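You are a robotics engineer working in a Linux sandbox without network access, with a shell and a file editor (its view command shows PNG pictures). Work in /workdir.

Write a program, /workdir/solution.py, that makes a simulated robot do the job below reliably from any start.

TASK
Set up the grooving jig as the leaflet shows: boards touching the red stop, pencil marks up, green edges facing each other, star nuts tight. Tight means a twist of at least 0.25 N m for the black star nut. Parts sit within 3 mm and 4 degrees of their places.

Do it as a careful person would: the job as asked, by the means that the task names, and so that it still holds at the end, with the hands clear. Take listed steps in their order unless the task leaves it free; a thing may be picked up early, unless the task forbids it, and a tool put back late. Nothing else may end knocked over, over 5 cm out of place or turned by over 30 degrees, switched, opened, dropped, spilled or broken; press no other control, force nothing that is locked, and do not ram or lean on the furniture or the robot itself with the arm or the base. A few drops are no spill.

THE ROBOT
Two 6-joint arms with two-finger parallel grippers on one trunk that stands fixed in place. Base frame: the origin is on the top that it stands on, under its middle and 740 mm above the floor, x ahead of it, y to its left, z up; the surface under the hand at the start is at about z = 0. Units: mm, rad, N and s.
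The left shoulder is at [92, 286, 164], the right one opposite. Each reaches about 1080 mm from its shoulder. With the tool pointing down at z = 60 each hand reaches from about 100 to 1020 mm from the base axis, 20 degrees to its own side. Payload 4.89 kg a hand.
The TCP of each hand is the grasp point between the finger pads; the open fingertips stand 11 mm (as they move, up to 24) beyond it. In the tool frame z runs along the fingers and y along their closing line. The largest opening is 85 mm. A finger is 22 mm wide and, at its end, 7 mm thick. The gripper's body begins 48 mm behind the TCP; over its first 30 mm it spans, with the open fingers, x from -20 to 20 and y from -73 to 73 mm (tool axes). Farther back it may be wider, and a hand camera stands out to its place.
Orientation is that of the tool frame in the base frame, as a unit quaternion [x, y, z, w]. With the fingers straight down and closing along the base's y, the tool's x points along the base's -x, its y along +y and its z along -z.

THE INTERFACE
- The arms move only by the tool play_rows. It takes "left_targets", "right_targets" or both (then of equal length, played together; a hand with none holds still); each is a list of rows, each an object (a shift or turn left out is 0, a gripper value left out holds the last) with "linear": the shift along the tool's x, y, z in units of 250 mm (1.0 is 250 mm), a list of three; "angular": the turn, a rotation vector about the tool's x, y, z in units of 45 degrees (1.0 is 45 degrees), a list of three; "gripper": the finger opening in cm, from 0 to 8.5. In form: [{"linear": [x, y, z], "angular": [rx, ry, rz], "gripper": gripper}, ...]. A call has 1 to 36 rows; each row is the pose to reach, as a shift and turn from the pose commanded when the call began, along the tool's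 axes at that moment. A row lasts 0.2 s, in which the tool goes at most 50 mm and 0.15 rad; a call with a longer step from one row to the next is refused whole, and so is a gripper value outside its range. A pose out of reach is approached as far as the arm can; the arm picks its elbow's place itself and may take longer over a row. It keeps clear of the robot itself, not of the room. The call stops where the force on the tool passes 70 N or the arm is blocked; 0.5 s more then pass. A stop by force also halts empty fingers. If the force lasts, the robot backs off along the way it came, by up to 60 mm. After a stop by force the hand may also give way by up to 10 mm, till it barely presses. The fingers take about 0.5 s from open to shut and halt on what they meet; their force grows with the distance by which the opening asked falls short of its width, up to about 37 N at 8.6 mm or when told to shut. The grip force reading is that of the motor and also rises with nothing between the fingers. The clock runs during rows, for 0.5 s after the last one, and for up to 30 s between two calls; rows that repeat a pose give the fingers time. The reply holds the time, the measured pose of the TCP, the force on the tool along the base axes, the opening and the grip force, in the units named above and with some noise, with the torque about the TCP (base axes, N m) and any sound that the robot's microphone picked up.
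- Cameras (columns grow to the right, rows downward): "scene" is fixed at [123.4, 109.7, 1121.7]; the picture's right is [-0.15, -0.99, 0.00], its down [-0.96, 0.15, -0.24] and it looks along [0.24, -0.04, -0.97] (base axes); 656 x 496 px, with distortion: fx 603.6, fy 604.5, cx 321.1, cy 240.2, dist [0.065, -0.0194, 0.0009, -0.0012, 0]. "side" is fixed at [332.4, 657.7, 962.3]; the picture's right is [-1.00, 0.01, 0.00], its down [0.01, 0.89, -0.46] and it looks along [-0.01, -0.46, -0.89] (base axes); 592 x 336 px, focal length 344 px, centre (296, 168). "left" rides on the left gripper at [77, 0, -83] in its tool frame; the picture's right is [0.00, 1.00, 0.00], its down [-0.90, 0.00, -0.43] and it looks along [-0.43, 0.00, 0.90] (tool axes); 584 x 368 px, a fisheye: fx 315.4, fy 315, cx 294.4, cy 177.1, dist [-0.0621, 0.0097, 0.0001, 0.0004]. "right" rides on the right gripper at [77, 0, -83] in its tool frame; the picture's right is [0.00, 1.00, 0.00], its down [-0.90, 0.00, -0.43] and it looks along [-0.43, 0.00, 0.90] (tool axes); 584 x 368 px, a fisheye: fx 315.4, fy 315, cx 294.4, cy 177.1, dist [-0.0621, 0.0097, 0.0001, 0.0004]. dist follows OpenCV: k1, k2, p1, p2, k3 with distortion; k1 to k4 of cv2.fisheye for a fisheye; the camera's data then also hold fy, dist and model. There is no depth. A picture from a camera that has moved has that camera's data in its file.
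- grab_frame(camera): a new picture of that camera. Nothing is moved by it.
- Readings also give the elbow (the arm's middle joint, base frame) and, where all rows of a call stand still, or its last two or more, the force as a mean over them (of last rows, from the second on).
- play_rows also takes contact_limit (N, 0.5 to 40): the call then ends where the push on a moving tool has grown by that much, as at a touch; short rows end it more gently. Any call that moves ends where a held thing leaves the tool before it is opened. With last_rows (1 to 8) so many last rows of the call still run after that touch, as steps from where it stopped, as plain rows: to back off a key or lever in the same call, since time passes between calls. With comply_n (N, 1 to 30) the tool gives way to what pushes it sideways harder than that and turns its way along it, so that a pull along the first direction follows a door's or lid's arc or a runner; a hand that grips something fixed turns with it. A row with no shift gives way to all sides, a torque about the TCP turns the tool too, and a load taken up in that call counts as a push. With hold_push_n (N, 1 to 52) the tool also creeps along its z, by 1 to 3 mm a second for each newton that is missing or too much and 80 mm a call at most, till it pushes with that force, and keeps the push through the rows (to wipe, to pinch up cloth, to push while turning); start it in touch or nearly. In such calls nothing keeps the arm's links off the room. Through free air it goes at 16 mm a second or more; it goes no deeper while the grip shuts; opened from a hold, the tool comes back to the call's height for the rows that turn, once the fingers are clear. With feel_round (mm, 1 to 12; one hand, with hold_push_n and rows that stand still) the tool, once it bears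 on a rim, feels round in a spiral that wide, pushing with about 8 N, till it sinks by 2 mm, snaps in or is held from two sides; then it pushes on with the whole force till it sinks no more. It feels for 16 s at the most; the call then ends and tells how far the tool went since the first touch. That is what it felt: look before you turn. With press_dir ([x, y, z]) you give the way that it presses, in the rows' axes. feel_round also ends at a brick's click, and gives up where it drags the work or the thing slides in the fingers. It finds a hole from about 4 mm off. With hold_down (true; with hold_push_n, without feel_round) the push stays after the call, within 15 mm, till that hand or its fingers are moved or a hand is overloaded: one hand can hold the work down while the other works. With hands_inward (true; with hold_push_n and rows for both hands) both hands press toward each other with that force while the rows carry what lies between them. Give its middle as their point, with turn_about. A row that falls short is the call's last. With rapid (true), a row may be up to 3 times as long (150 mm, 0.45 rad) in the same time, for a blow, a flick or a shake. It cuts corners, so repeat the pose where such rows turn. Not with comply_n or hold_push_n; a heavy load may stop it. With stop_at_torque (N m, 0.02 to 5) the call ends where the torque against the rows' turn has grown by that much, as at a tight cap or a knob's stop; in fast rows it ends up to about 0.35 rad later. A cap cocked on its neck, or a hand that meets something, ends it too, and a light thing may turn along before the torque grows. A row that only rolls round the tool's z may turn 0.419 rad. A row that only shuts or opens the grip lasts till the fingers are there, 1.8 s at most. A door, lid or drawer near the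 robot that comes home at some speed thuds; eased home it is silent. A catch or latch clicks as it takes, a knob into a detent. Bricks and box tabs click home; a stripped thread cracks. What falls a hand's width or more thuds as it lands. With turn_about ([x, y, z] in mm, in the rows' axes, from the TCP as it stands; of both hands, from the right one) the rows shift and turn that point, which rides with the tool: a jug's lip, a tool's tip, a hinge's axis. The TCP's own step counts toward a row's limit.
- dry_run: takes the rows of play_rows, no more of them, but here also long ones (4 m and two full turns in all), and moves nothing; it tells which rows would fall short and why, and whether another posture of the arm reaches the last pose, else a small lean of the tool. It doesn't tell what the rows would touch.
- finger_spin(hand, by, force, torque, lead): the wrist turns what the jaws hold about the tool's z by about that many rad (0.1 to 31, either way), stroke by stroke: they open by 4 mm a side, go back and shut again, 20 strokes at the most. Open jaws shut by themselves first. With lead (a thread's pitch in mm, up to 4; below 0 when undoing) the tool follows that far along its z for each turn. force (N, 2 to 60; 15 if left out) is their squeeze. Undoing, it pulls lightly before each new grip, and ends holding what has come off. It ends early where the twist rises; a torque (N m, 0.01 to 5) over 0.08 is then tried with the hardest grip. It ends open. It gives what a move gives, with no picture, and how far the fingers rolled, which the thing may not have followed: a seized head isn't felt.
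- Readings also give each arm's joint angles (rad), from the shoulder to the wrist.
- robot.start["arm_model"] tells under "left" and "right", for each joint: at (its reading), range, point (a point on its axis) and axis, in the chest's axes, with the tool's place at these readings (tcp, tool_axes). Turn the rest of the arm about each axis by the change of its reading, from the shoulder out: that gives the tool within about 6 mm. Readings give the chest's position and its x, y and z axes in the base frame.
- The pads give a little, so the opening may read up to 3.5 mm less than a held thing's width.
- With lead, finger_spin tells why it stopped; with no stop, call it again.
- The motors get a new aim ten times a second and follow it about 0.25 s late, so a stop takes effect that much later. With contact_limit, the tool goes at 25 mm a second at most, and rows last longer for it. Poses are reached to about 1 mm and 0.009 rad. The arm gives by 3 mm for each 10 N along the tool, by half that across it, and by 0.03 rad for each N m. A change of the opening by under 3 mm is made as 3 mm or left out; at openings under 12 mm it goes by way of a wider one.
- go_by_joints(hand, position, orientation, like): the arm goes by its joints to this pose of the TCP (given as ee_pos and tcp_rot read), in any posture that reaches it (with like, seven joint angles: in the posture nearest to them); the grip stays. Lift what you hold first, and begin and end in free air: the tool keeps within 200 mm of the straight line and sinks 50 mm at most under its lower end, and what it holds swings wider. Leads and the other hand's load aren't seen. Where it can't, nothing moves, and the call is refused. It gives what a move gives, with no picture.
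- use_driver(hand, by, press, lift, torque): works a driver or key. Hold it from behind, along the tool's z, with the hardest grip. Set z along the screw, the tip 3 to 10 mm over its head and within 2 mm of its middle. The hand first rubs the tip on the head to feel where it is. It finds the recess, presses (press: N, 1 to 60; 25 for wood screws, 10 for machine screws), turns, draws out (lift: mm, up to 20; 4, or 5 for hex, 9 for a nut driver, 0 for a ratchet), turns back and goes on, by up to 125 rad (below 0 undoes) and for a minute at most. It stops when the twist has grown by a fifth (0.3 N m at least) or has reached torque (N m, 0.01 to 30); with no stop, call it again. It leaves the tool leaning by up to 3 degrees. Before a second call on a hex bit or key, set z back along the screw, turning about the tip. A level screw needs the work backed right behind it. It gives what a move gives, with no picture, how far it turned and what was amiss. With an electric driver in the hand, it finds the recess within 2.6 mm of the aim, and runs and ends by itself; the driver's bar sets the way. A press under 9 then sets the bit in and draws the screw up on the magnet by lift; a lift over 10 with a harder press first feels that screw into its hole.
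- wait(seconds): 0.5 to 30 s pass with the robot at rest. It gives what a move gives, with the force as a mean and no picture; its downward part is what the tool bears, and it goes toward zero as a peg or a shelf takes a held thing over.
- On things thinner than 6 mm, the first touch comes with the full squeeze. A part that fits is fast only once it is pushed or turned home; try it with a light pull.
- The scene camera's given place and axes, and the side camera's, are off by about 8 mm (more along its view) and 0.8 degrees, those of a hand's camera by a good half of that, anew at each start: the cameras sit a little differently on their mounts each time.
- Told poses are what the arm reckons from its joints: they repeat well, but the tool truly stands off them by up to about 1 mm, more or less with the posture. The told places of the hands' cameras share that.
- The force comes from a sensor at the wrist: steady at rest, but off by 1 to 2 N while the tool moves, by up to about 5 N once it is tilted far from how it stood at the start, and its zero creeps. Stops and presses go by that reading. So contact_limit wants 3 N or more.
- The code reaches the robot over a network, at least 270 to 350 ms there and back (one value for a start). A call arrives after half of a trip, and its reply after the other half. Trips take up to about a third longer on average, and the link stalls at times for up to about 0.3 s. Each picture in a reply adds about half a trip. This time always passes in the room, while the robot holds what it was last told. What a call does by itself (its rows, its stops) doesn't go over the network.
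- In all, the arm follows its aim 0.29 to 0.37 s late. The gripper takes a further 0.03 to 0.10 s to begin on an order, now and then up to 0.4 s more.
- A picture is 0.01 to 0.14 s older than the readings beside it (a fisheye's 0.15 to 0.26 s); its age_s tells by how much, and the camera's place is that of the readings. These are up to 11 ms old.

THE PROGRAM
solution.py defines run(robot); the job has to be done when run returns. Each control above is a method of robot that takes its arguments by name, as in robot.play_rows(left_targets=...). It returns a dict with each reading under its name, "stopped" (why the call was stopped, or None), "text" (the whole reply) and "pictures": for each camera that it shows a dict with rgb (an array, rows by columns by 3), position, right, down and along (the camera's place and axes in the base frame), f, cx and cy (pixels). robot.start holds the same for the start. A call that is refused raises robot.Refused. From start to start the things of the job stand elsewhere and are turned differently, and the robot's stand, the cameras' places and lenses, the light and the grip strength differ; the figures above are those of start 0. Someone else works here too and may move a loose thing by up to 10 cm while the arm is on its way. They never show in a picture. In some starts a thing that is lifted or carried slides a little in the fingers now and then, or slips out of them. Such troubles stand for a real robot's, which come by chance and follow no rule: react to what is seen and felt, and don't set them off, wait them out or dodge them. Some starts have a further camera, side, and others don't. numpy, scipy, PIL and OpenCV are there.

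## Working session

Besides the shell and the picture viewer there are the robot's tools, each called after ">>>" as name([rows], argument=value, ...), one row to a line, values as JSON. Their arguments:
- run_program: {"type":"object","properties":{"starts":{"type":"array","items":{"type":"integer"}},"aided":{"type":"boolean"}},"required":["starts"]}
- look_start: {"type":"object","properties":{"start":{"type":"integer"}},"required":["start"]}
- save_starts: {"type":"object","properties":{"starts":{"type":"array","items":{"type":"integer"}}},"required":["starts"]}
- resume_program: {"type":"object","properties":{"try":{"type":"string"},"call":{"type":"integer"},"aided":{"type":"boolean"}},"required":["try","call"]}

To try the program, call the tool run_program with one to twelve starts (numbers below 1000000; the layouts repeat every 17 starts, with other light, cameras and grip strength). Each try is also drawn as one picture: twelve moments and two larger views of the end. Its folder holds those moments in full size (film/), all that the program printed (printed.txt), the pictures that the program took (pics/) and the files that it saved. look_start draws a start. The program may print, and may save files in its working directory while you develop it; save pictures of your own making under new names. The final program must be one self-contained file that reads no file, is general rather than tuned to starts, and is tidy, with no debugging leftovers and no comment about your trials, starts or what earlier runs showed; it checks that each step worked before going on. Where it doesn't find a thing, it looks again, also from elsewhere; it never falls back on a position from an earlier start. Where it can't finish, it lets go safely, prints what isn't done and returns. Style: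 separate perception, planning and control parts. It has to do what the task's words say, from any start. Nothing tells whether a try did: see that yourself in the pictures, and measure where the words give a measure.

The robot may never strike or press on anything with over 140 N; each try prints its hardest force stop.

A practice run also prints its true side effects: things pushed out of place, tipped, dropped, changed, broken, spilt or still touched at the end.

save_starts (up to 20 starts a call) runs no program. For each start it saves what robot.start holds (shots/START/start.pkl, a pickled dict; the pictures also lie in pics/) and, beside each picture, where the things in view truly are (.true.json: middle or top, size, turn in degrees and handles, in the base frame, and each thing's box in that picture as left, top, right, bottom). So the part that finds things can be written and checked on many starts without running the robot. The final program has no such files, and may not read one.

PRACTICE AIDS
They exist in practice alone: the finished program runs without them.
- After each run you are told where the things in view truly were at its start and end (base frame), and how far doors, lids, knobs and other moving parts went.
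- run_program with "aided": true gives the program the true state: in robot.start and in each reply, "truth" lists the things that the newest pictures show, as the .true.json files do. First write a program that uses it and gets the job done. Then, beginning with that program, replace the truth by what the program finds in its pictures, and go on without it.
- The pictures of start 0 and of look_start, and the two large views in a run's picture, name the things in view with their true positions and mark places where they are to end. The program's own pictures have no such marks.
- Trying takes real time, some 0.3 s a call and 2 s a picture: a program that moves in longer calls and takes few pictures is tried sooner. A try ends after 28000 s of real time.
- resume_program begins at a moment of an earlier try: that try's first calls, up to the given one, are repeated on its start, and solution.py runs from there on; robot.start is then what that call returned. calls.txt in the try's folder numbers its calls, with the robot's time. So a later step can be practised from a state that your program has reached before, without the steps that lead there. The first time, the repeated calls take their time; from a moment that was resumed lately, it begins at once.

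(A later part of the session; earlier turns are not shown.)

```bash
cd /workdir && cat src/b_percep.py
```

```text
# ======================================================================================
# Perception
# ======================================================================================

class Lens:
    """A hand's fisheye camera; `correction` is the shift, turn and zoom by which it is off its told place."""

    def __init__(self, data):
        self.focal = np.array([data["f"], data["fy"]], float)
        self.centre = np.array([data["cx"], data["cy"]], float)
        self.terms = np.array(data["dist"], float)
        self.correction = np.zeros(7)
        self.calibrated = False
        self.table_tint = np.ones(3, np.float32)
        rows, columns = np.indices(data["rgb"].shape[:2])
        self.all_rays = self.rays(np.stack([columns, rows], -1)).astype(np.float32)

    def bend(self, angle):
        square = angle * angle
        k1, k2, k3, k4 = self.terms
        return angle * (1 + square * (k1 + square * (k2 + square * (k3 + square * k4)))) * (1 + self.correction[6])

    def pixels(self, points):
        radius = np.hypot(points[..., 0], points[..., 1]) + 1e-9
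        scale = self.bend(np.minimum(np.arctan2(radius, points[..., 2]), 1.6)) / radius
        return self.centre + self.focal * points[..., :2] * scale[..., None]

    def rays(self, pixels):
        plane = (np.asarray(pixels, float) - self.centre) / self.focal
        radius = length(plane) + 1e-9
        angles = np.linspace(0, 1.5, 600)
        angle = np.interp(radius, self.bend(angles), angles)
        return np.concatenate([plane * (np.sin(angle) / radius)[..., None], np.cos(angle)[..., None]], -1)


class Picture:
    """A hand camera's picture, its colours taken relative to the grey table."""

    def __init__(self, data, lens, tool, gap, arm_balls):
        self.lens, self.tool, self.gap, self.arm_balls = lens, tool, gap, arm_balls
        self.told = np.eye(4)
        self.told[:3] = np.array([data["right"], data["down"], data["along"], data["position"]], float).T
        self.told[:3, :3] = Rotation.from_matrix(self.told[:3, :3]).as_matrix()
        self.raw = np.asarray(data["rgb"], np.float32)
        self.masks = {}

    @property
    def pose(self):
        return self.told @ rigid(self.lens.correction[:3], self.lens.correction[3:6])

    @property
    def eye(self):
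        return self.pose[:3, 3]

    @cached_property
    def rgb(self):
        return cv2.GaussianBlur(self.raw, (0, 0), 0.6) / self.lens.table_tint

    def project(self, points):
        return self.lens.pixels(carry(inverse(self.pose), points))

    def rays(self, pixels):
        return self.lens.rays(pixels) @ self.pose[:3, :3].T

    def on_level(self, pixels, height):
        rays = self.rays(pixels)
        return self.eye + rays * ((height - self.eye[2]) / np.minimum(rays[..., 2], -1e-3))[..., None]

    def covered_by(self, frame, blocks, margin):
        """1 at the pixels that these boxes, given in `frame`, cover."""
        camera = inverse(frame) @ self.pose
        pace = 1 / (self.lens.all_rays[::2, ::2] @ camera[:3, :3].T.astype(np.float32) + np.float32(1e-7))
        covered = np.zeros(pace.shape[:2], bool)
        for low, high in (np.asarray(blocks) - camera[:3, 3]).astype(np.float32):
            enter = [np.minimum(low[k] * pace[..., k], high[k] * pace[..., k]) for k in range(3)]
            leave = [np.maximum(low[k] * pace[..., k], high[k] * pace[..., k]) for k in range(3)]
            covered |= np.maximum(np.maximum.reduce(enter), 0) < np.minimum.reduce(leave)
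        return cv2.dilate(cv2.resize(covered.astype(np.uint8), self.raw.shape[1::-1]), disc(margin))

    @property
    def clear(self):
        """1 where neither the robot nor the lens's rim hides the view."""
        margin = 3 if self.lens.calibrated else 18
        if margin not in self.masks:
            rays = self.lens.all_rays[::4, ::4] @ self.pose[:3, :3].T
            offsets, radii = self.arm_balls[:, :3] - self.eye, self.arm_balls[:, 3]
            arms = (rays @ unit(offsets).T > np.sqrt(np.maximum(1 - (radii / length(offsets)) ** 2, 0.3))).any(2)
            hidden = cv2.dilate(cv2.resize(arms.astype(np.uint8), self.raw.shape[1::-1]), disc(4))
            hidden |= self.covered_by(self.tool, hand_blocks(self.gap), margin) | (self.lens.all_rays[..., 2] < 0.5)
            self.masks[margin] = np.pad(1 - hidden[2:-2, 2:-2], 2).astype(np.float32)
        return self.masks[margin]

    def sees(self, points):
        return sample(self.clear, self.project(points)) > 0.99


def disc(radius):
    return cv2.getStructuringElement(cv2.MORPH_ELLIPSE, (2 * radius + 1, 2 * radius + 1))


def sample(image, pixels, outside=0.0):
    """The image's values at these pixels, of any shape."""
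    flat = np.asarray(pixels, np.float32).reshape(-1, 2)
    count = len(flat)
    grid = np.pad(flat, ((0, -count % 1024 if count else 1024), (0, 0))).reshape(-1, 1024, 2)
    values = cv2.remap(image, grid, None, cv2.INTER_LINEAR, borderValue=(outside,) * 4)
    return values.reshape((-1,) + image.shape[2:])[:count].reshape(np.shape(pixels)[:-1] + image.shape[2:])


# ---------------------------------------------------------------------------- colours

# 100 x the logarithms of red / green and of green / blue, with the table at zero.
HUES = {"grey": (0, 0), "plywood": (15, 30), "maple": (10, 18), "walnut": (30, 20), "beech": (26, 42),
        "green": (-52, 46), "red": (93, 30), "brass": (30, 105)}
HUE_SPREADS = {"grey": 7, "plywood": 7, "maple": 6, "walnut": 9, "beech": 8, "green": 25, "red": 25, "brass": 28}


def hue_of(rgb):
    logs = 100 * np.log(np.maximum(rgb, 0) + 2)
    return logs[..., :2] - logs[..., 1:]


def likeness(rgb, material):
    """From 0 to 1: how well these colours go with the material."""
    return np.exp(-0.5 * ((hue_of(rgb) - HUES[material]) ** 2).sum(-1) / HUE_SPREADS[material] ** 2)


def learn_table_tint(pictures):
    """Finds the colour of the table, the commonest near-grey one, for the lens of these pictures."""
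    grid = np.mgrid[100:560:6, -600:600:6, 0:1].reshape(3, -1).T
    hues = np.concatenate([hue_of(sample(cv2.blur(picture.raw, (5, 5)), picture.project(grid[picture.sees(grid)])))
                           for picture in pictures])
    counts, reds, blues = np.histogram2d(*hues.T, bins=40, range=((-20, 20), (-20, 20)))
    red, blue = np.unravel_index(ndimage.gaussian_filter(counts, 1.5).argmax(), counts.shape)
    red, blue = np.median(hues[length(hues - (reds[red], blues[blue])) < 5], 0)
    pictures[0].lens.table_tint = np.exp(np.array([red, 0, -blue]) / 100).astype(np.float32)


# ---------------------------------------------------------------------------- edges

@dataclass
class Edges:
    """Points on a thing's edges, in its own frame, with the material on their inner side."""
    points: np.ndarray
    along: np.ndarray
    outward: np.ndarray
    material: str
    solid_below: bool = False    # the edge of a top face, with a side face under it
    weight: float = 1.0


def outline_edges(corners, height, material, spacing=5.0, weight=1.0):
    """The edges of a level face whose corners run anticlockwise."""
    corners = np.c_[np.asarray(corners, float), np.full(len(corners), height)]
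    points, along = [], []
    for start, end in zip(corners, np.roll(corners, -1, 0)):
        span = length(end - start)
        places = np.linspace(2, span - 2, max(int(span / spacing), 2))
        points.append(start + places[:, None] * (end - start) / span)
        along.append(np.tile((end - start) / span, (len(places), 1)))
    along = np.concatenate(along)
    return Edges(np.concatenate(points), along, np.cross(along, UP), material, True, weight)


def circle_edges(centres, radius, material, hole=False, count=16, weight=1.0):
    radial = np.tile(heading(np.arange(count) * 2 * np.pi / count), (len(centres), 1))
    points = np.repeat(np.asarray(centres, float), count, 0) + radius * radial
    return Edges(points, np.cross(UP, radial), -radial if hole else radial, material, False, weight)


def rectangle(low_x, high_x, half_width):
    return [(low_x, -half_width), (high_x, -half_width), (high_x, half_width), (low_x, half_width)]


@dataclass
class Sighting:
    """Edge points that were found in a picture."""
    picture: Picture
    points: np.ndarray
    pixels: np.ndarray
    normals: np.ndarray
    weights: np.ndarray
    sought: int

    def misses(self, pose):
        return ((self.picture.project(carry(pose, self.points)) - self.pixels) * self.normals).sum(1)


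def seek_edges(picture, pose, edges, reach, hidden=None):
    """Looks across each edge, `reach` pixels either way, for the step that the material ends at."""
    points, rotation = carry(pose, edges.points), pose[:3, :3]
    pixels = picture.project(points)
    along = unit(picture.project(points + 0.5 * edges.along @ rotation.T) - pixels)
    normals = along[:, ::-1] * (1, -1)
    outward = edges.outward @ rotation.T
    normals *= np.sign(((picture.project(points + 0.5 * outward) - pixels) * normals).sum(1))[:, None]
    clear = picture.clear if hidden is None else picture.clear * (1 - hidden)
    seen = (sample(clear, pixels) > 0.99) & (sample(clear, pixels + 2 * normals) > 0.99)
    points, pixels, along, normals, outward = (a[seen] for a in (points, pixels, along, normals, outward))

    steps = np.arange(-round(2 * reach) - 5, round(2 * reach) + 6) / 2
    line = pixels[:, None] + steps[:, None] * normals[:, None]
    profile = sum(sample(picture.rgb, line + side * along[:, None]) for side in (-1, 0, 1)) / 3
    slope, inner, outer = profile[:, 6:-4] - profile[:, 4:-6], profile[:, :-10], profile[:, 10:]
    steps, line = steps[5:-5], line[:, 5:-5]
    strength = edge_strength(slope, inner, outer, edges.material)
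    shows_side = ((unit(picture.eye - points) * outward).sum(1) > 0.1) & np.resize(edges.solid_below, seen.shape)[seen]
    strength[shows_side] = np.maximum(-slope[shows_side].mean(2), 0)
    peak = np.zeros_like(strength, bool)
    peak[:, 1:-1] = (strength[:, 1:-1] >= strength[:, :-2]) & (strength[:, 1:-1] > strength[:, 2:])
    contrast = strength / (np.maximum(inner, outer).mean(2) + 20)
    fits = likeness(inner, edges.material) if edges.material in HUES else 1.0
    score = peak * np.minimum(contrast / 0.12, 1 + contrast) * fits * sample(clear, line)
    best = (score * np.exp(-0.5 * (steps / reach) ** 2)).argmax(1).clip(1, len(steps) - 2)
    rows = np.arange(len(best))
    before, top, after = (strength[rows, best + k] for k in (-1, 0, 1))
    offsets = steps[best] + 0.25 * np.clip((after - before) / (2 * top - before - after + 1e-6), -1, 1)
    found = score[rows, best] > 0.12
    return Sighting(picture, edges.points[seen][found], (pixels + offsets[:, None] * normals)[found], normals[found],
                    edges.weight * np.minimum(score[rows, best], 1)[found], int(seen.sum()))


def edge_strength(slope, inner, outer, material):
    if material == "grey":
        return np.maximum(slope[..., 0] - slope[..., 2], 0)
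    return length(slope + 1.5 * (slope - slope.mean(-1, keepdims=True))) / np.sqrt(3)


def solve_robustly(sightings, place, start, spreads, scale):
    """Gauss-Newton on the edges' misses; `place` turns the unknowns into a pose, `spreads` hold them near `start`."""
    weights = np.concatenate([sighting.weights for sighting in sightings])

    def misses(values):
        pose = place(values)
        return np.concatenate([sighting.misses(pose) for sighting in sightings])

    values, centre = (np.array(v, float) for v in start)
    nudges = np.diag(spreads) * 1e-3
    here = misses(values)
    slopes = np.stack([(misses(values + nudge) - here) * 1e3 for nudge in nudges], 1)
    step = np.zeros(len(values))
    for width in (3, 2, 1.4, 1, 1, 1):
        trust = weights / (1 + ((here + slopes @ step) / (width * scale)) ** 2) ** 2 / max(scale, 0.7) ** 2
        step = np.linalg.solve((slopes.T * trust) @ slopes + np.eye(len(values)),
                               (centre - values) / spreads - (slopes.T * trust) @ here)
    values += step * spreads
    return values, misses(values)


# ---------------------------------------------------------------------------- the jig

def stud_edges(eye, foot):
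    """The outlines of the studs as seen from `eye`, above the height `foot` to which they are covered."""
    radius, top = STUD_RADIUS - 0.2, STUD_HEIGHT - 1.3
    points, along, outward = [], [], []
    for stud in STUDS:
        away = unit((stud - eye) * (1, 1, 0))
        side = np.cross(UP, away)
        if length((stud - eye)[:2]) / (eye[2] - top) * (top - foot) > 4:
            for sign, height in itertools.product((-1, 1), np.arange(foot + 2, top - 1, 4)):
                points.append(stud + sign * radius * side + height * UP)
                along.append(UP)
                outward.append(sign * side)
        for angle in np.linspace(-1.3, 1.3, 7):
            radial = np.cos(angle) * away + np.sin(angle) * side
            for direction, height in ((radial, top), (-radial, 0.0))[:1 if foot else 2]:
                points.append(stud + radius * direction + height * UP)
                along.append(np.cross(UP, direction))
                outward.append(direction)
    return Edges(np.array(points), np.array(along), np.array(outward), "grey")


JIG_EDGES = [outline_edges(rectangle(-JIG_HALF[0], *JIG_HALF), 0, "plywood"),
             outline_edges(rectangle(STOP_FACE, STOP_BACK, STOP_HALF - 0.2), STOP_HEIGHT, "red"),
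             circle_edges(SCREWS, 3.6, "grey")]


def calibrate(pictures, jig):
    """Fits the lens's correction and the jig's pose to pictures of the bare jig, the first of them from high up.

    Returns the jig's pose and the share of its edges that lie where they then should."""
    lens = pictures[0].lens

    def place(values):
        lens.correction = values[4:]
        return level(*values[:4])

    centre = np.r_[jig[:2, 3], JIG_TOP, yaw_of(jig), np.zeros(7)]
    spreads = np.array([15, 15, 0.15, 0.05, 5, 5, 9, 0.008, 0.008, 0.008, 0.003])
    values, count = centre, len(pictures)
    for used, reach in ((1, 25), (1, 10), (2, 25), (count, 16), (count, 8), (count, 4), (count, 2.5), (count, 2.5)):
        jig, lens.calibrated = place(values), reach < 5
        sightings = []
        for picture in pictures[:used]:
            model = JIG_EDGES + [stud_edges(carry(inverse(jig), picture.eye), 0)] if reach <= 8 else JIG_EDGES[:2]
            sightings += [seek_edges(picture, jig, edges, reach) for edges in model]
        values, misses = solve_robustly(sightings, place, (values, centre), spreads, max(reach / 4, 0.5))
    return place(values), (abs(misses) < 1).sum() / max(sum(sighting.sought for sighting in sightings), 1)


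# ---------------------------------------------------------------------------- searching the table

class Mosaic:
    """Pictures laid on one level of the table, for finding shapes by their material."""

    def __init__(self, pictures, height, centre=(330, 0), half=(430, 800), cell=3.0):
        self.cell, self.height = cell, height
        xs, ys = (np.arange(middle - span, middle + span, cell) for middle, span in zip(centre, half))
        self.points = np.stack(np.meshgrid(xs, ys, [height], indexing="ij"), -1)[:, :, 0]
        self.layers = []
        for picture in pictures:
            pixels = picture.project(self.points)
            steepness = unit(picture.eye - self.points)[..., 2]
            weight = sample(picture.clear, pixels) * (steepness > 0.5) * steepness ** 6
            self.layers.append((sample(picture.rgb, pixels), weight.astype(np.float32)))
        self.weight = sum(weight for _, weight in self.layers) + 1e-6

    def blend(self, measure):
        return sum(measure(rgb, weight > 0) * weight for rgb, weight in self.layers) / self.weight

    def evidence(self, material):
        """+1 where the material shows, -1 where another does, 0 where nothing is seen."""
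        measure = {"paper": paper_likeness}.get(material, lambda rgb, seen: np.minimum(2 * likeness(rgb, material), 1))
        return self.blend(lambda rgb, seen: 2 * measure(rgb, seen) - 1).astype(np.float32)

    def match(self, patches, yaws):
        """The best score and yaw at each cell, for a shape made of (material, test on x and y, weight) patches."""
        reach = np.arange(-80, 81) * self.cell
        offsets = np.stack(np.meshgrid(reach, reach, [0], indexing="ij"), -1)[:, :, 0]
        evidence = {material: self.evidence(material) for material in {patch[0] for patch in patches}}
        best, best_yaw = np.full(self.weight.shape, -np.inf), np.zeros(self.weight.shape)
        for yaw in yaws:
            local = carry(level(yaw=-yaw), offsets)
            kernels = dict.fromkeys(evidence, 0)
            for material, test, weight in patches:
                inside = test(local[..., 0], local[..., 1])
                kernels[material] = kernels[material] + weight * inside / inside.sum()
            score = sum(cv2.filter2D(evidence[material], -1, kernel.astype(np.float32), borderType=cv2.BORDER_CONSTANT)
                        for material, kernel in kernels.items())
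            best_yaw[score > best] = yaw
            best = np.maximum(best, score)
        return best, best_yaw

    def peaks(self, scores, least, apart, count):
        """The cells with the highest scores, best first."""
        scores, cells = scores.copy(), []
        while len(cells) < count and scores.max() > least:
            cells.append(np.unravel_index(scores.argmax(), scores.shape))
            scores[apart(cells[-1])] = -np.inf
        return cells

    def find(self, patches, half, period, least, count, step=np.radians(4), around=0.0):
        """The poses at which a shape of about this half length and width lies."""
        scores, yaws = self.match(patches, around + np.arange(-period / 2, period / 2, step))

        def pose(cell):
            return level(*self.points[cell], yaws[cell])

        def apart(cell):
            return (abs(carry(inverse(pose(cell)), self.points)[..., :2]) < np.multiply(half, 1.7)).all(-1)

        return [pose(cell) for cell in self.peaks(scores, least, apart, count)]


def box_test(half_length, half_width, middle=(0, 0)):
    return lambda x, y: (abs(x - middle[0]) <= half_length) & (abs(y - middle[1]) <= half_width)


def slab_patches(material, half_length, half_width):
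    """A rectangle of the material with none of it along its sides or beyond its ends."""
    return [(material, box_test(half_length, half_width), 0.6),
            (material, lambda x, y: (abs(x) <= half_length) & (abs(abs(y) - half_width - 8) <= 4), -0.25),
            (material, lambda x, y: (abs(y) <= half_width) & (abs(abs(x) - half_length - 8) <= 6), -0.15)]


def table_brightness(rgb, seen):
    """How bright the grey table is in these colours, or would be, judged by the wood."""
    brightness = rgb.mean(-1)
    values = np.r_[brightness[seen & (likeness(rgb, "grey") > 0.5)],
                   brightness[seen & (likeness(rgb, "plywood") > 0.5)] / 1.31]
    return np.percentile(values, 60) if len(values) else 128.0


def paper_likeness(rgb, seen):
    pale = length(hue_of(rgb) - (2, 5)) < 9
    return pale * np.clip((rgb.mean(-1) / table_brightness(rgb, seen) - 1.05) / 0.15, 0, 1)


def find_jig(pictures):
    stop = ("red", box_test((STOP_BACK - STOP_FACE) / 2, STOP_HALF, ((STOP_FACE + STOP_BACK) / 2, 0)), 0.4)
    found = Mosaic(pictures, JIG_TOP, cell=4).find(slab_patches("plywood", *JIG_HALF) + [stop], JIG_HALF, 2 * np.pi, 0.75, 1)
    return found[0] if found else None


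def find_leaflet(pictures, jig):
    """The middle of the leaflet's lower edge; its x points away from the robot."""
    half = LEAFLET_WIDTH / 2
    patches = [("paper", box_test(8, half, (10, 0)), 0.4), ("paper", box_test(8, half, (-10, 0)), -0.4),
               ("paper", lambda x, y: (abs(x - 10) <= 8) & (abs(abs(y) - half - 14) <= 10), -0.2)]
    mosaic = Mosaic(pictures, 0.0, jig[:2, 3] + (260, 0), (150, 520))
    found = mosaic.find(patches, (50, half), np.radians(24), 0.3, 1, np.radians(1))
    return found[0] if found else None


# ---------------------------------------------------------------------------- flat parts

def flat_edges(kind):
    half, side = kind.length / 2, kind.width / 2
    if kind is BOARD:
        lower = [(-half, -21), (-144.2, -19), (-144.2, -side), (144.2, -side), (144.2, -19), (half, -21)]
        return [outline_edges(lower + [(x, -y) for x, y in lower[::-1]], 0, kind.material, 4)]
    corners = rectangle(-half, half, side)
    if kind is RAIL:
        corners[:2] = [(x, y + GREEN_BAND) for x, y in corners[:2]]
    model = [outline_edges(corners, 0, kind.material, 4)]
    if kind is RAIL:
        model[0].solid_below = model[0].outward[:, 1] > -0.5
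    if kind.hole_offset:
        centres = [(-kind.hole_offset, 0, 0), (kind.hole_offset, 0, 0)]
        model.append(circle_edges(centres, HOLE_RADIUS, kind.material, hole=True, count=24))
    return model


def fit_edges(model, pictures, guess, spreads, reaches, hidden=None):
    """Moves `guess` till the model's edges lie on those in the pictures.

    `spreads` tell how far it may shift along and turn about its own axes. `model` gives the edges for an eye
    in the thing's frame. Returns the pose, the share of the edges sought that were found there, and their number."""
    def place(values):
        return guess @ rigid(values[:3], values[3:])

    values = np.zeros(6)
    for reach in reaches:
        pose = place(values)
        sightings = [seek_edges(picture, pose, edges, reach, hidden and hidden(picture))
                     for picture in pictures for edges in model(carry(inverse(pose), picture.eye))]
        values, misses = solve_robustly(sightings, place, (values, np.zeros(6)), np.array(spreads), max(reach / 4, 0.5))
    found = int((abs(misses) < 1.2).sum())
    return place(values), found / max(sum(sighting.sought for sighting in sightings), 1), found


def mark_contrast(kind, pictures, pose):
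    """Above zero if the part lies the way round that `pose` says, below if the other way; zero if that can't be seen."""
    material, spots = kind.mark
    sides = []
    for turn in (0, np.pi):
        points = carry(pose @ level(yaw=turn), spots)
        total = weights = 0.0
        for picture in pictures:
            pixels = picture.project(points)
            weight = sample(picture.clear, pixels) * unit(picture.eye - points)[:, 2] ** 4 / length(picture.eye - points) ** 2
            colours = sample(picture.rgb, pixels)
            shows = likeness(colours, material)
            if material == kind.material:
                beside = np.maximum(*(sample(picture.rgb, picture.project(points + side * pose[:3, 1])).mean(-1) for side in (-10, 10)))
                shows = np.clip((colours.mean(-1) / (beside + 1) - 0.6) / 0.3, 0, 1)
            total, weights = total + (weight * shows).sum(), weights + weight.sum()
        sides.append(total / weights if weights > 0 else 0.5)
    return sides[0] - sides[1]


def right_way_round(kind, pictures, pose):
    return pose @ level(yaw=np.pi) if kind.mark and mark_contrast(kind, pictures, pose) < 0 else pose


def fit_flat(kind, pictures, guess, spreads=(10, 10, 0.3, 1e-3, 1e-3, 0.06), reaches=(10, 5, 2.5, 2.5)):
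    edges = flat_edges(kind)
    return fit_edges(lambda eye: edges, pictures, guess, spreads, reaches)


def find_flat(kind, pictures, count, height=None, **region):
    """The poses of up to `count` parts of this kind that lie level with their tops at `height`."""
    half = (kind.length / 2, kind.width / 2 - (GREEN_BAND / 2 if kind is RAIL else 0))
    mosaic = Mosaic(pictures, height or kind.thickness, **region)
    poses = []
    for pose in mosaic.find(slab_patches(kind.material, *half), half, np.pi, 0.4, count + 2):
        ways = [pose @ level(yaw=turn) @ level(y=half[1] - kind.width / 2) for turn in ((0, np.pi) if kind is RAIL else (0,))]
        fits = [fit_flat(kind, pictures, way) for way in ways]
        pose, share, _ = max(fits, key=lambda fit: mark_contrast(kind, pictures, fit[0]) if kind is RAIL else 0)
        if share > 0.35 and (kind is not RAIL or mark_contrast(kind, pictures, pose) > 0.2):
            poses.append(right_way_round(kind, pictures, pose))
    return poses[:count]


def fit_held(kind, picture, guess):
    return fit_flat(kind, [picture], guess, (6, 1.5, 2.5, 0.01, 0.06, 0.012), (12, 6, 3, 2.5))


def cover_of(picture, parts, margin=3):
    """True at the pixels that these parts hide."""
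    masks = [picture.covered_by(part.pose, [part.kind.block], margin) for part in parts]
    return np.any(masks, 0) if masks else np.zeros(picture.raw.shape[:2], bool)


def fit_jig(picture, guess, parts):
    """The jig's pose in one picture, with these parts in or over it."""
    stack = [part.pose[2, 3] - guess[2, 3] for part in parts if part.placed and part.kind.hole_offset]
    foot = max(stack, default=0)
    hidden = cover_of(picture, parts)
    over_studs = cover_of(picture, [part for part in parts if not part.placed or part.kind is NUT])
    pose, values = guess, np.zeros(6)
    for reach in (5, 2.5, 2.5):
        sightings = [seek_edges(picture, pose, edges, reach, hidden) for edges in JIG_EDGES]
        sightings.append(seek_edges(picture, pose, stud_edges(carry(inverse(pose), picture.eye), foot), reach, over_studs))
        values, _ = solve_robustly(sightings, lambda v: guess @ rigid(v[:3], v[3:]), (values, np.zeros(6)),
                                   np.array((1, 1, 0.5, 0.001, 0.001, 0.004)), max(reach / 4, 0.5))
        pose = guess @ rigid(values[:3], values[3:])
    return pose
```

```bash
cd /workdir && cat src/b_q_round.py src/c_plan.py
```

```text
# ---------------------------------------------------------------------------- nuts and washers

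def edge_field(rgb, clear):
    """Each edge's direction as a doubled angle, about 1 long on an edge of any contrast."""
    logs = np.log(np.maximum(rgb, 0) + 20)
    logs = cv2.GaussianBlur(logs + 0.7 * (logs - logs.mean(2, keepdims=True)), (0, 0), 0.7)
    across, down = (cv2.Sobel(logs, cv2.CV_32F, dx, 1 - dx) / 8 for dx in (1, 0))
    field = np.stack([(across ** 2 - down ** 2).mean(2), (2 * across * down).mean(2)], -1)
    power = length(field)
    floor = 4 * np.median(power[clear > 0.5]) + 2e-5 if (clear > 0.5).any() else 1.0
    return field * (clear / (cv2.dilate(power, disc(2)) + floor))[..., None]


def hardware_likeness(rgb, clear):
    """Per pixel, from -1 to 1: how much it looks like black plastic, like brass, and like steel."""
    hue = hue_of(rgb)
    grey = np.exp(-0.5 * (length(hue) / 14) ** 2)
    brass = np.clip((hue[..., 1] - 50) / 20, 0, 1) * (hue[..., 0] < 55)
    dark = np.clip((1.25 - rgb.mean(2) / table_brightness(rgb, clear > 0.5)) / 0.5, 0, 1)
    return ((2 * np.stack([grey * dark, brass, grey], -1) - 1) * clear[..., None]).astype(np.float32)


class Window:
    """A straightened cut-out of a picture round a point, in which many poses can be tried at once."""

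    def __init__(self, picture, centre, half):
        self.eye, self.depth = picture.eye, length(centre - picture.eye)
        self.axes = rigid(turn=turn_between(UP, unit(centre - self.eye)))[:3, :3]
        self.cell = self.depth / picture.lens.focal[0]
        self.middle = int(half / self.cell)
        steps = np.arange(-self.middle, self.middle + 1) * self.cell
        pixels = picture.project(centre + np.stack(np.meshgrid(steps, steps), -1) @ self.axes[:, :2].T)
        rgb, clear = sample(picture.rgb, pixels), sample(picture.clear, pixels)
        self.edges, self.materials = edge_field(rgb, clear), hardware_likeness(rgb, clear)
        self.blurred = {}

    def pixels(self, poses, points):
        """Where points, given in a thing's frame, show at each of its poses."""
        local = points @ (self.axes.T @ poses[:, :3, :3]).swapaxes(1, 2) + ((poses[:, :3, 3] - self.eye) @ self.axes)[:, None]
        return self.middle + local[..., :2] * (self.depth / self.cell / local[..., 2:])

    def on_edges(self, poses, points, along, blur):
        """How well each of these edge points lies on an edge that runs its way, within `blur` mm."""
        if blur not in self.blurred:
            width = max(blur / self.cell, 0.3)
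            self.blurred[blur] = cv2.GaussianBlur(self.edges, (0, 0), width) * np.float32(np.hypot(1, width))
        pixels = self.pixels(poses, points)
        run = self.pixels(poses, points + along) - pixels
        field, (dx, dy) = sample(self.blurred[blur], pixels), np.moveaxis(run, -1, 0)
        return (field[..., 0] * (dy ** 2 - dx ** 2) - 2 * field[..., 1] * dx * dy) / (length(run) / self.cell + 1e-6)


class Drum:
    """An upright prism in a thing's frame, round or with six lobes."""

    def __init__(self, radius, top, bottom, count, lobe=0.0):
        self.radius, self.top, self.bottom = radius, top, bottom
        angles = np.arange(count) * 2 * np.pi / count
        self.ring = heading(angles) * (radius + lobe * np.cos(6 * angles))[:, None]
        self.along = (np.roll(self.ring, -1, 0) - np.roll(self.ring, 1, 0)) / 2
        self.outward = unit(np.cross(self.along, UP))

    def hides(self, eyes, points):
        hidden = np.zeros((len(eyes), points.shape[-2]), bool)
        for height in (self.top, (self.top + self.bottom) / 2, self.bottom):
            part = (height - points[..., 2]) / (eyes[:, None, 2] - points[..., 2] + 1e-6)
            crossing = points[..., :2] + part[..., None] * (eyes[:, None, :2] - points[..., :2])
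            hidden |= (part > 1e-3) & ((crossing ** 2).sum(-1) < self.radius ** 2)
        return hidden

    def edges(self, eyes):
        """Points, their steps along the edge, and their weights for each eye; inner edges count less than the outline."""
        faces_eye = eyes @ self.outward.T > (self.ring * self.outward).sum(1)
        for height, end_shows in ((self.top, eyes[:, 2] > self.top), (self.bottom, eyes[:, 2] < self.bottom)):
            yield self.ring + height * UP, self.along, np.array([0, 1, 0.5])[faces_eye + 1 * end_shows[:, None]]
        sideways = np.cross(UP, eyes) @ self.ring.T
        heights = np.linspace(self.top, self.bottom, 9)[1::2, None] * UP
        sides = np.concatenate([self.ring[pick(sideways, 1)][:, None] + heights for pick in (np.argmin, np.argmax)], 1)
        yield sides, (self.top - self.bottom) / 4 * UP, 1.0


STAR, HUB = Drum(18.0, -0.3, -12.5, 48, 1.8), Drum(9.5, -12.8, -24.4, 20)
STAR_SPOTS = np.r_[heading(np.arange(12) * np.pi / 6) * 15 - 6.5 * UP, [(0, 0, -2), (0, 0, -11)]]
HUB_SPOTS = np.concatenate([heading(np.arange(6) * np.pi / 3) * 7 - depth * UP for depth in (17, 22.5)])


def nut_score(window, poses, blur):
    """About 1 where a nut at this pose explains the picture, about 0 where there is none."""
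    eyes = ((window.eye - poses[:, :3, 3])[:, None] @ poses[:, :3, :3])[:, 0]
    outline = 0.0
    for drum, other in ((STAR, HUB), (HUB, STAR)):
        for points, along, weights in drum.edges(eyes):
            outline = outline + (weights * ~other.hides(eyes, points) * window.on_edges(poses, points, along, blur)).sum(1)
    plastic = sample(window.materials, window.pixels(poses, STAR_SPOTS))[..., 0]
    plastic = np.where(HUB.hides(eyes, STAR_SPOTS), 0.5, plastic).mean(1)
    brass = (sample(window.materials, window.pixels(poses, HUB_SPOTS))[..., 1] * ~STAR.hides(eyes, HUB_SPOTS)).mean(1)
    return outline / 130 + 0.3 * plastic + 0.3 * brass


def jitter(chance, poses, shift, turn, pivot):
    """The poses, each shifted along the base's axes and turned about its own axes through `pivot`, at random."""
    moved = poses.copy()
    moved[:, :3, :3] = poses[:, :3, :3] @ Rotation.from_rotvec(chance.normal(0, turn, (len(poses), 3))).as_matrix()
    moved[:, :3, 3] += (poses[:, :3, :3] - moved[:, :3, :3]) @ pivot + chance.normal(0, shift, (len(poses), 3))
    return moved


def climb(score, seeds, stages, pivot):
    """Lets the best seeds climb the score by random steps. A stage is (seeds kept, blur, shift, turn)."""
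    chance, poses = np.random.default_rng(0), np.array(seeds)
    for kept, blur, shift, turn in stages:
        poses = poses[np.argsort(-score(poses, blur))[:kept]]
        count = max(400 // len(poses), 8)
        for _ in range(3):
            tries = jitter(chance, np.repeat(poses, count, 0), shift, turn, pivot).reshape(len(poses), count, 4, 4)
            tries[:, 0] = poses
            scores = score(tries.reshape(-1, 4, 4), blur).reshape(len(poses), count)
            poses = tries[np.arange(len(poses)), scores.argmax(1)]
    return poses[scores.max(1).argmax()], scores.max()


STAR_MIDDLE = -6.5 * UP
NUT_STAGES = [(100, 2.0, 2.0, 0.16), (40, 1.2, 1.2, 0.1), (12, 0.7, 0.7, 0.06), (4, 0.4, 0.35, 0.03), (1, 0.2, 0.15, 0.012)]


def fit_nut(pictures, near):
    """The pose of the nut that lies within some 10 mm of `near`, in any position, and how well it shows."""
    windows = [Window(picture, near, 48) for picture in pictures]
    chance = np.random.default_rng(0)
    tilts = np.radians(np.r_[abs(chance.normal(0, 12, 1200)), chance.uniform(20, 60, 1600), chance.uniform(60, 180, 1200)])
    ways, spins = chance.uniform(0, 2 * np.pi, (2, len(tilts)))
    seeds = np.tile(np.eye(4), (len(tilts), 1, 1))
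    seeds[:, :3, :3] = Rotation.from_euler("ZYZ", np.c_[ways, tilts, spins]).as_matrix()
    seeds[:, :3, 3] = near + chance.normal(0, 4.5, (len(seeds), 3)) - seeds[:, :3, :3] @ STAR_MIDDLE

    def score(poses, blur):
        return np.mean([nut_score(window, poses, blur) for window in windows], 0)

    return climb(score, seeds, NUT_STAGES, STAR_MIDDLE)


def ring_scores(mosaic, inner, outer, material):
    """At each cell: how well a round thing of this material, its rim between the two radii, shows there."""
    reach = np.arange(-int(outer / mosaic.cell) - 1, int(outer / mosaic.cell) + 2) * mosaic.cell
    down, across = np.meshgrid(reach, reach, indexing="ij")
    radius, angle = np.hypot(down, across), np.arctan2(down, across)
    band = np.clip(np.minimum(radius - inner, outer - radius) / mosaic.cell + 0.5, 0, 1) * mosaic.cell / (np.pi * (inner + outer))
    face = (radius < inner) & (radius > 5)

    def measure(rgb, seen):
        field = edge_field(rgb, cv2.erode(seen.astype(np.float32), disc(3)))
        rim = sum(cv2.filter2D(field[..., k], -1, band * wave(2 * angle)) for k, wave in enumerate((np.cos, np.sin)))
        return rim + 0.4 * cv2.filter2D(hardware_likeness(rgb, seen)[..., material], -1, face / face.sum())

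    return mosaic.blend(measure)


def spot_nuts(pictures, count, height=18.0, **region):
    """Places that look like a nut, likeliest first."""
    mosaic = Mosaic(pictures, height, cell=2, **region)
    scores = ring_scores(mosaic, 14, 23, 0)
    cells = mosaic.peaks(scores, 0.2, lambda cell: length(mosaic.points - mosaic.points[cell]) < 30, count)
    return [(mosaic.points[cell], scores[cell]) for cell in cells]


# ======================================================================================
# Planning
# ======================================================================================

class ArmModel:
    """Closed-form kinematics of one arm, elbow up, for a batch of tool poses."""

    BALLS_OF_FOOT, BALLS_TO_ELBOW = 2, 22

    def __init__(self, model, chest):
        points, axes = np.array(model["point"]) + chest, np.array(model["axis"])
        across = axes[1]

        def in_plane(link):
            return length(link - across * (link @ across))

        self.base = points[0]
        self.sense = axes[0][2]
        self.shoulder_side, self.elbow_side, self.wrist_side = (points[[1, 3, 5]] - self.base) @ across
        self.upper, self.fore = in_plane(points[3] - points[1]), in_plane(points[4] - points[3])
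        self.wrist = abs((points[6] - points[5]) @ axes[5])
        self.hand = abs((np.array(model["tcp"]) + chest - points[5]) @ axes[6])
        self.limits = np.array(model["range"])[[0, 1, 3, 4, 5, 6]]

    def bearing(self, poses):
        """The direction of the arm's plane."""
        centre = poses[..., :3, 3] - self.hand * poses[..., :3, 2] - self.base
        sine = np.clip(self.wrist_side / length(centre[..., :2]), -1, 1)
        return np.arctan2(centre[..., 1], centre[..., 0]) - np.arcsin(sine)

    def solve(self, poses):
        """Joint angles, the joints' places, and how far (rad) the nearest joint is from its limit."""
        along = poses[:, :3, 2]
        centre = poses[:, :3, 3] - self.hand * along
        bearing = self.bearing(poses)
        out, across = heading(bearing), heading(bearing + np.pi / 2)
        link = unit(np.cross(along, across))
        reach = centre - self.wrist * link - self.base
        ahead, above = (reach * out).sum(1), reach[:, 2]
        cosine = (ahead ** 2 + above ** 2 - self.upper ** 2 - self.fore ** 2) / (2 * self.upper * self.fore)
        bend = np.arccos(np.clip(cosine, -1, 1))
        lean = np.arctan2(ahead, above) - np.arctan2(self.fore * np.sin(bend), self.upper + self.fore * np.cos(bend))
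        roll = np.arctan2((np.cross(-link, poses[:, :3, 0]) * along).sum(1), -(link * poses[:, :3, 0]).sum(1))
        joints = np.stack([self.sense * bearing, lean, bend,
                           lean + bend + np.arctan2(link[:, 2], (link * out).sum(1)),
                           np.pi / 2 - self.sense * np.arcsin(np.clip((along * across).sum(1), -1, 1)),
                           self.sense * roll], 1)
        room = np.minimum(joints - self.limits[:, 0], self.limits[:, 1] - joints).min(1)
        room = np.minimum(room, (length((centre - self.base)[:, :2]) - abs(self.wrist_side) - 20) / 100)
        room = np.minimum(room, bend - 0.25)
        shoulder = self.base + self.shoulder_side * across
        upper = self.upper * (np.sin(lean)[:, None] * out + np.cos(lean)[:, None] * UP)
        places = {"shoulder": shoulder, "upper end": shoulder + upper,
                  "elbow": self.base + upper + self.elbow_side * across,
                  "fore end": self.base + ahead[:, None] * out + above[:, None] * UP + self.elbow_side * across,
                  "wrist": centre - self.wrist * link, "centre": centre, "flange": centre + 100 * along,
                  "across": across, "link": link, "along": along}
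        return joints, places, room

    def balls(self, poses):
        """The arm without its gripper as balls (x, y, z, radius), from its foot to its flange."""
        at = self.solve(poses)[1]
        base = np.broadcast_to(self.base, at["centre"].shape)
        outward = np.sign(self.shoulder_side) * at["across"]
        chain = [(base * (1, 1, 0), base * (1, 1, 0.5), 2, 78), (base + 15 * UP, at["shoulder"] + 15 * outward, 4, 66),
                 (at["shoulder"], at["upper end"], 9, 60), (at["upper end"] + 15 * outward, at["elbow"], 3, 66),
                 (at["elbow"], at["fore end"], 8, 48), (at["fore end"] - 15 * outward, at["wrist"], 4, 48),
                 (at["wrist"] - 15 * at["link"], at["centre"], 3, 48),
                 (at["centre"] - 15 * at["along"], at["flange"], 3, 46)]
        balls = []
        for start, end, count, radius in chain:
            middles = start[:, None] + np.linspace(0, 1, count)[:, None] * (end - start)[:, None]
            balls.append(np.concatenate([middles, np.full((len(poses), count, 1), radius)], 2))
        return np.concatenate(balls, 1)

    def split(self, pose):
        """A tool pose as position, lean, and a yaw that never takes the wrist through its stop."""
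        lean = turn_between(-UP, pose[:3, 2])
        yaw = yaw_of(rigid(turn=-lean) @ pose @ FINGERS_DOWN)
        bearing = self.bearing(pose)
        return np.r_[pose[:3, 3], lean, bearing + wrap(yaw - bearing)]

    @staticmethod
    def join(state):
        return rigid(state[:3], state[3:6]) @ level(yaw=state[6]) @ FINGERS_DOWN

    def rows_through(self, poses, shift, turn):
        """Poses along straight legs between the given ones, in steps that ease in and out."""
        rows = []
        for start, end in zip(map(self.split, poses), map(self.split, poses[1:])):
            change = end - start
            rolls_only = length(change[:3]) < 0.5 and length(change[3:6]) < 0.005
            swing = abs(change[6]) / (2.7 if rolls_only else 1) + length(change[3:6])
            count = int(np.ceil(max(length(change[:3]) / shift, swing / turn, 1)))
            weights = np.r_[0.5, np.ones(count - 1), 0.5] if count > 1 else np.ones(1)
            rows += [self.join(start + part * change) for part in np.cumsum(weights) / weights.sum()]
        return rows


class Boxes:
    """A set of boxes, made from (frame, blocks in that frame) pairs."""

    def __init__(self, groups):
        groups = [(frame, np.reshape(blocks, (-1, 2, 3))) for frame, blocks in groups]
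        self.middles = np.concatenate([carry(frame, blocks.mean(1)) for frame, blocks in groups])
        self.axes = np.concatenate([np.tile(frame[:3, :3], (len(blocks), 1, 1)) for frame, blocks in groups])
        self.halves = np.concatenate([(blocks[:, 1] - blocks[:, 0]) / 2 for _, blocks in groups])

    def gap_to_balls(self, balls):
        """The least distance to each set of balls."""
        local = np.einsum("bij,nkbi->nkbj", self.axes, balls[:, :, None, :3] - self.middles, optimize=True)
        return (length(np.maximum(abs(local) - self.halves, 0)) - balls[:, :, None, 3]).min((1, 2))

    def gap_to_boxes(self, poses, others):
        """A lower bound on the distance to other boxes, with this set carried to each of the poses."""
        axes = poses[:, None, :3, :3] @ self.axes
        offsets = others.middles - (self.middles @ poses[:, :3, :3].swapaxes(1, 2) + poses[:, None, :3, 3])[:, :, None]
        overlap = abs(np.einsum("nkij,bil->nkbjl", axes, others.axes, optimize=True))
        own = abs(offsets @ axes) - self.halves[:, None] - (overlap * others.halves[:, None]).sum(4)
        theirs = (abs(np.einsum("nkbi,bil->nkbl", offsets, others.axes, optimize=True)) - others.halves
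                  - (overlap * self.halves[:, None, :, None]).sum(3))
        return np.maximum(own.max(3), theirs.max(3)).min((1, 2))


@dataclass(eq=False)
class Part:
    kind: Kind
    pose: np.ndarray
    placed: bool = False


class Scene:
    """What is known to be on the table."""

    FIXTURES = [((-2000, -2000, -100), (2000, 2000, 0)), ((-150, -60, 0), (130, 60, 200)), ((-60, -45, 0), (45, 45, 1100))]
    UNSEEN = [((100, -800, 0), (900, 800, 70)), ((560, -450, 0), (900, 450, 270))]
    JIG_BLOCKS = [((-JIG_HALF[0], -JIG_HALF[1], -JIG_TOP), (*JIG_HALF, 0)),
                  ((STOP_FACE, -STOP_HALF, 0), (STOP_BACK, STOP_HALF, STOP_HEIGHT))]
    STUD_BLOCKS = [(stud - (STUD_RADIUS, STUD_RADIUS, 0), stud + (STUD_RADIUS, STUD_RADIUS, STUD_HEIGHT)) for stud in STUDS]

    def __init__(self):
        self.jig = self.leaflet = None
        self.parts = []

    def loose(self, kind):
        return [part for part in self.parts if part.kind is kind and not part.placed]

    def placed(self, kind):
        return [part for part in self.parts if part.kind is kind and part.placed]

    def obstacles(self, without=None):
        groups = [(np.eye(4), self.FIXTURES)] + [(part.pose, part.kind.block) for part in self.parts if part is not without]
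        if self.jig is None:
            return Boxes(groups + [(np.eye(4), self.UNSEEN)])
        half = LEAFLET_WIDTH / 2 + 5
        sheet = self.leaflet @ rigid(turn=(0, -LEAFLET_SLOPE, 0)), ((0, -half, -200), (LEAFLET_LENGTH, half, 3))
        return Boxes(groups + [(self.jig, self.JIG_BLOCKS + self.STUD_BLOCKS), sheet])


class Space:
    """The room that one arm has, with its fingers at some opening and perhaps a load in them."""

    MARGIN = 12.0

    def __init__(self, arm, obstacles, other_arm, gap, load=()):
        self.arm, self.obstacles, self.other_arm = arm, obstacles, other_arm
        self.body = Boxes([(np.eye(4), hand_blocks(gap)), (np.eye(4), CAMERA_BLOCK), *load])

    def clearance(self, poses):
        """The least distance to anything at each of these tool poses; below zero also out of reach."""
        poses = np.asarray(poses)
        balls = self.arm.balls(poses)
        near = np.concatenate([balls[:, :self.arm.BALLS_TO_ELBOW], np.tile(self.other_arm, (len(poses), 1, 1))], 1)
        near[..., :3] = (near[..., :3] - poses[:, None, :3, 3]) @ poses[:, :3, :3]
        between = length(balls[:, :, None, :3] - self.other_arm[:, :3]) - balls[:, :, None, 3] - self.other_arm[:, 3]
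        gaps = [self.body.gap_to_boxes(poses, self.obstacles), self.body.gap_to_balls(near), between.min((1, 2)) - 15,
                self.obstacles.gap_to_balls(balls[:, self.arm.BALLS_OF_FOOT:]) - 5]
        return np.where(self.arm.solve(poses)[2] > 0.04, np.min(gaps, 0), -1e3)

    def along(self, poses):
        return self.clearance(self.arm.rows_through(poses, 15, 0.08)).min()

    def route(self, start, goal):
        """Poses through which the tool gets clear from start to goal, or None."""
        ends = self.clearance([start, goal])
        if ends[1] < 0:
            return None
        needed = min(self.MARGIN, ends.min() - 1)
        for stops in self.detours(self.arm.split(start), self.arm.split(goal)):
            way = [self.arm.join(stop) for stop in stops] + [goal]
            if self.clearance(way).min() >= needed and self.along([start] + way) >= needed:
                return way
        return None

    @staticmethod
    def detours(start, goal):
        """Sets of stops on the way, the plainest first: none, then level at some height, then at random."""
        yield []
        for lift in (0, 50):
            above = [np.r_[end[:2], max(start[2], goal[2]) + lift, end[3:]] for end in (start, goal)]
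            yield [stop for stop, end in zip(above, (start, goal)) if stop[2] > end[2] + 1]
        chance, cost = np.random.default_rng(0), np.array([1, 1, 2, 300, 300, 300, 150])
        for count, spread in ((1, 1.0), (2, 1.0), (2, 2.0)):
            options = start + np.sort(chance.uniform(0, 1, (120, count, 1)), 1) * (goal - start)
            options += spread * chance.normal(0, (90, 90, 0, 0, 0, 0, 0.6), options.shape)
            options[..., 2] = max(start[2], goal[2]) + spread * abs(chance.normal(0, 40, options.shape[:2]))
            yield from sorted(options, key=lambda stops: length(np.diff([start, *stops, goal], axis=0) * cost).sum())


PARKED = {"left": tool_pose((300, 720, 400), 0.8), "right": tool_pose((300, -720, 400), -0.8)}
OTHER_SIDE = {"left": "right", "right": "left"}
LIFT, GRIP_DEPTH, RELEASE = 72.0, 9.5, 4.5


@dataclass
class Grip:
    """A way to hold a part: `hold` is the tool's pose in the part's frame."""
    side: str
    part: Part
    hold: np.ndarray
    width: float
    opening: float

    def tool_at(self, part_pose):
        return part_pose @ self.hold


def flat_holds(kind, plain):
    """Holds across a flat part, with the fingers' gap, handiest first; `plain` ones are upright and near its middle."""
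    offsets = np.arange(0, 46 if plain else kind.length / 2 - 14, 15)
    leans = (0,) if plain else np.radians((0, 15, -15, 30, -30))
    options = [(sign * offset, lean) for offset in offsets for sign in (1, -1)[:2 if offset else 1] for lean in leans]
    for offset, lean in sorted(options, key=lambda option: abs(option[0]) + 120 * abs(option[1])):
        for yaw in (0, np.pi):
            tip = tool_pose((offset, 0, -GRIP_DEPTH + 8 * abs(np.sin(lean))), yaw, lean)
            yield tip @ rigid((0, 0, -tip_reach(kind.width))), kind.width


class Planner:
    """Chooses arms, grips and places to put things down; one arm works while the other is parked."""

    def __init__(self, scene, arms):
        self.scene, self.arms = scene, arms
        self.parked = {side: arm.balls(PARKED[side][None])[0] for side, arm in arms.items()}

    def space(self, side, gap, without=None, load=(), other_arm=None):
        other_arm = self.parked[OTHER_SIDE[side]] if other_arm is None else other_arm
        return Space(self.arms[side], self.scene.obstacles(without), other_arm, gap, load)

    def sides_for(self, point):
        return sorted(self.arms, key=lambda side: abs(length((point - self.arms[side].base)[:2]) - 450))

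    def reaches(self, side, pose, gaps, part=None):
        """Whether the tool can come down to this pose with its fingers at each of these openings."""
        column = np.array([shifted(pose, height * UP) for height in (0, 20, 45, LIFT)])
        return (self.arms[side].solve(column)[2].min() > 0.08
                and all(self.space(side, gap, part).clearance(column).min() > 1.2 for gap in gaps))

    def grips(self, part, holds):
        for hold, width in holds:
            for side in self.sides_for(part.pose[:3, 3]):
                if self.reaches(side, part.pose @ hold, [width + 6], part):
                    spare = next((spare for spare in (18, 12) if self.reaches(side, part.pose @ hold, [width + spare], part)), 6)
                    yield Grip(side, part, hold, width, width + spare)

    def sets_down(self, grip, place):
        return self.reaches(grip.side, grip.tool_at(place), [grip.width + RELEASE], grip.part)

    def transfer(self, part, holds, places):
        """A grip that takes the part straight to one of the places, and that place."""
        for grip in self.grips(part, holds):
            for place in places:
                if self.sets_down(grip, place):
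                    return grip, place
        return None
```

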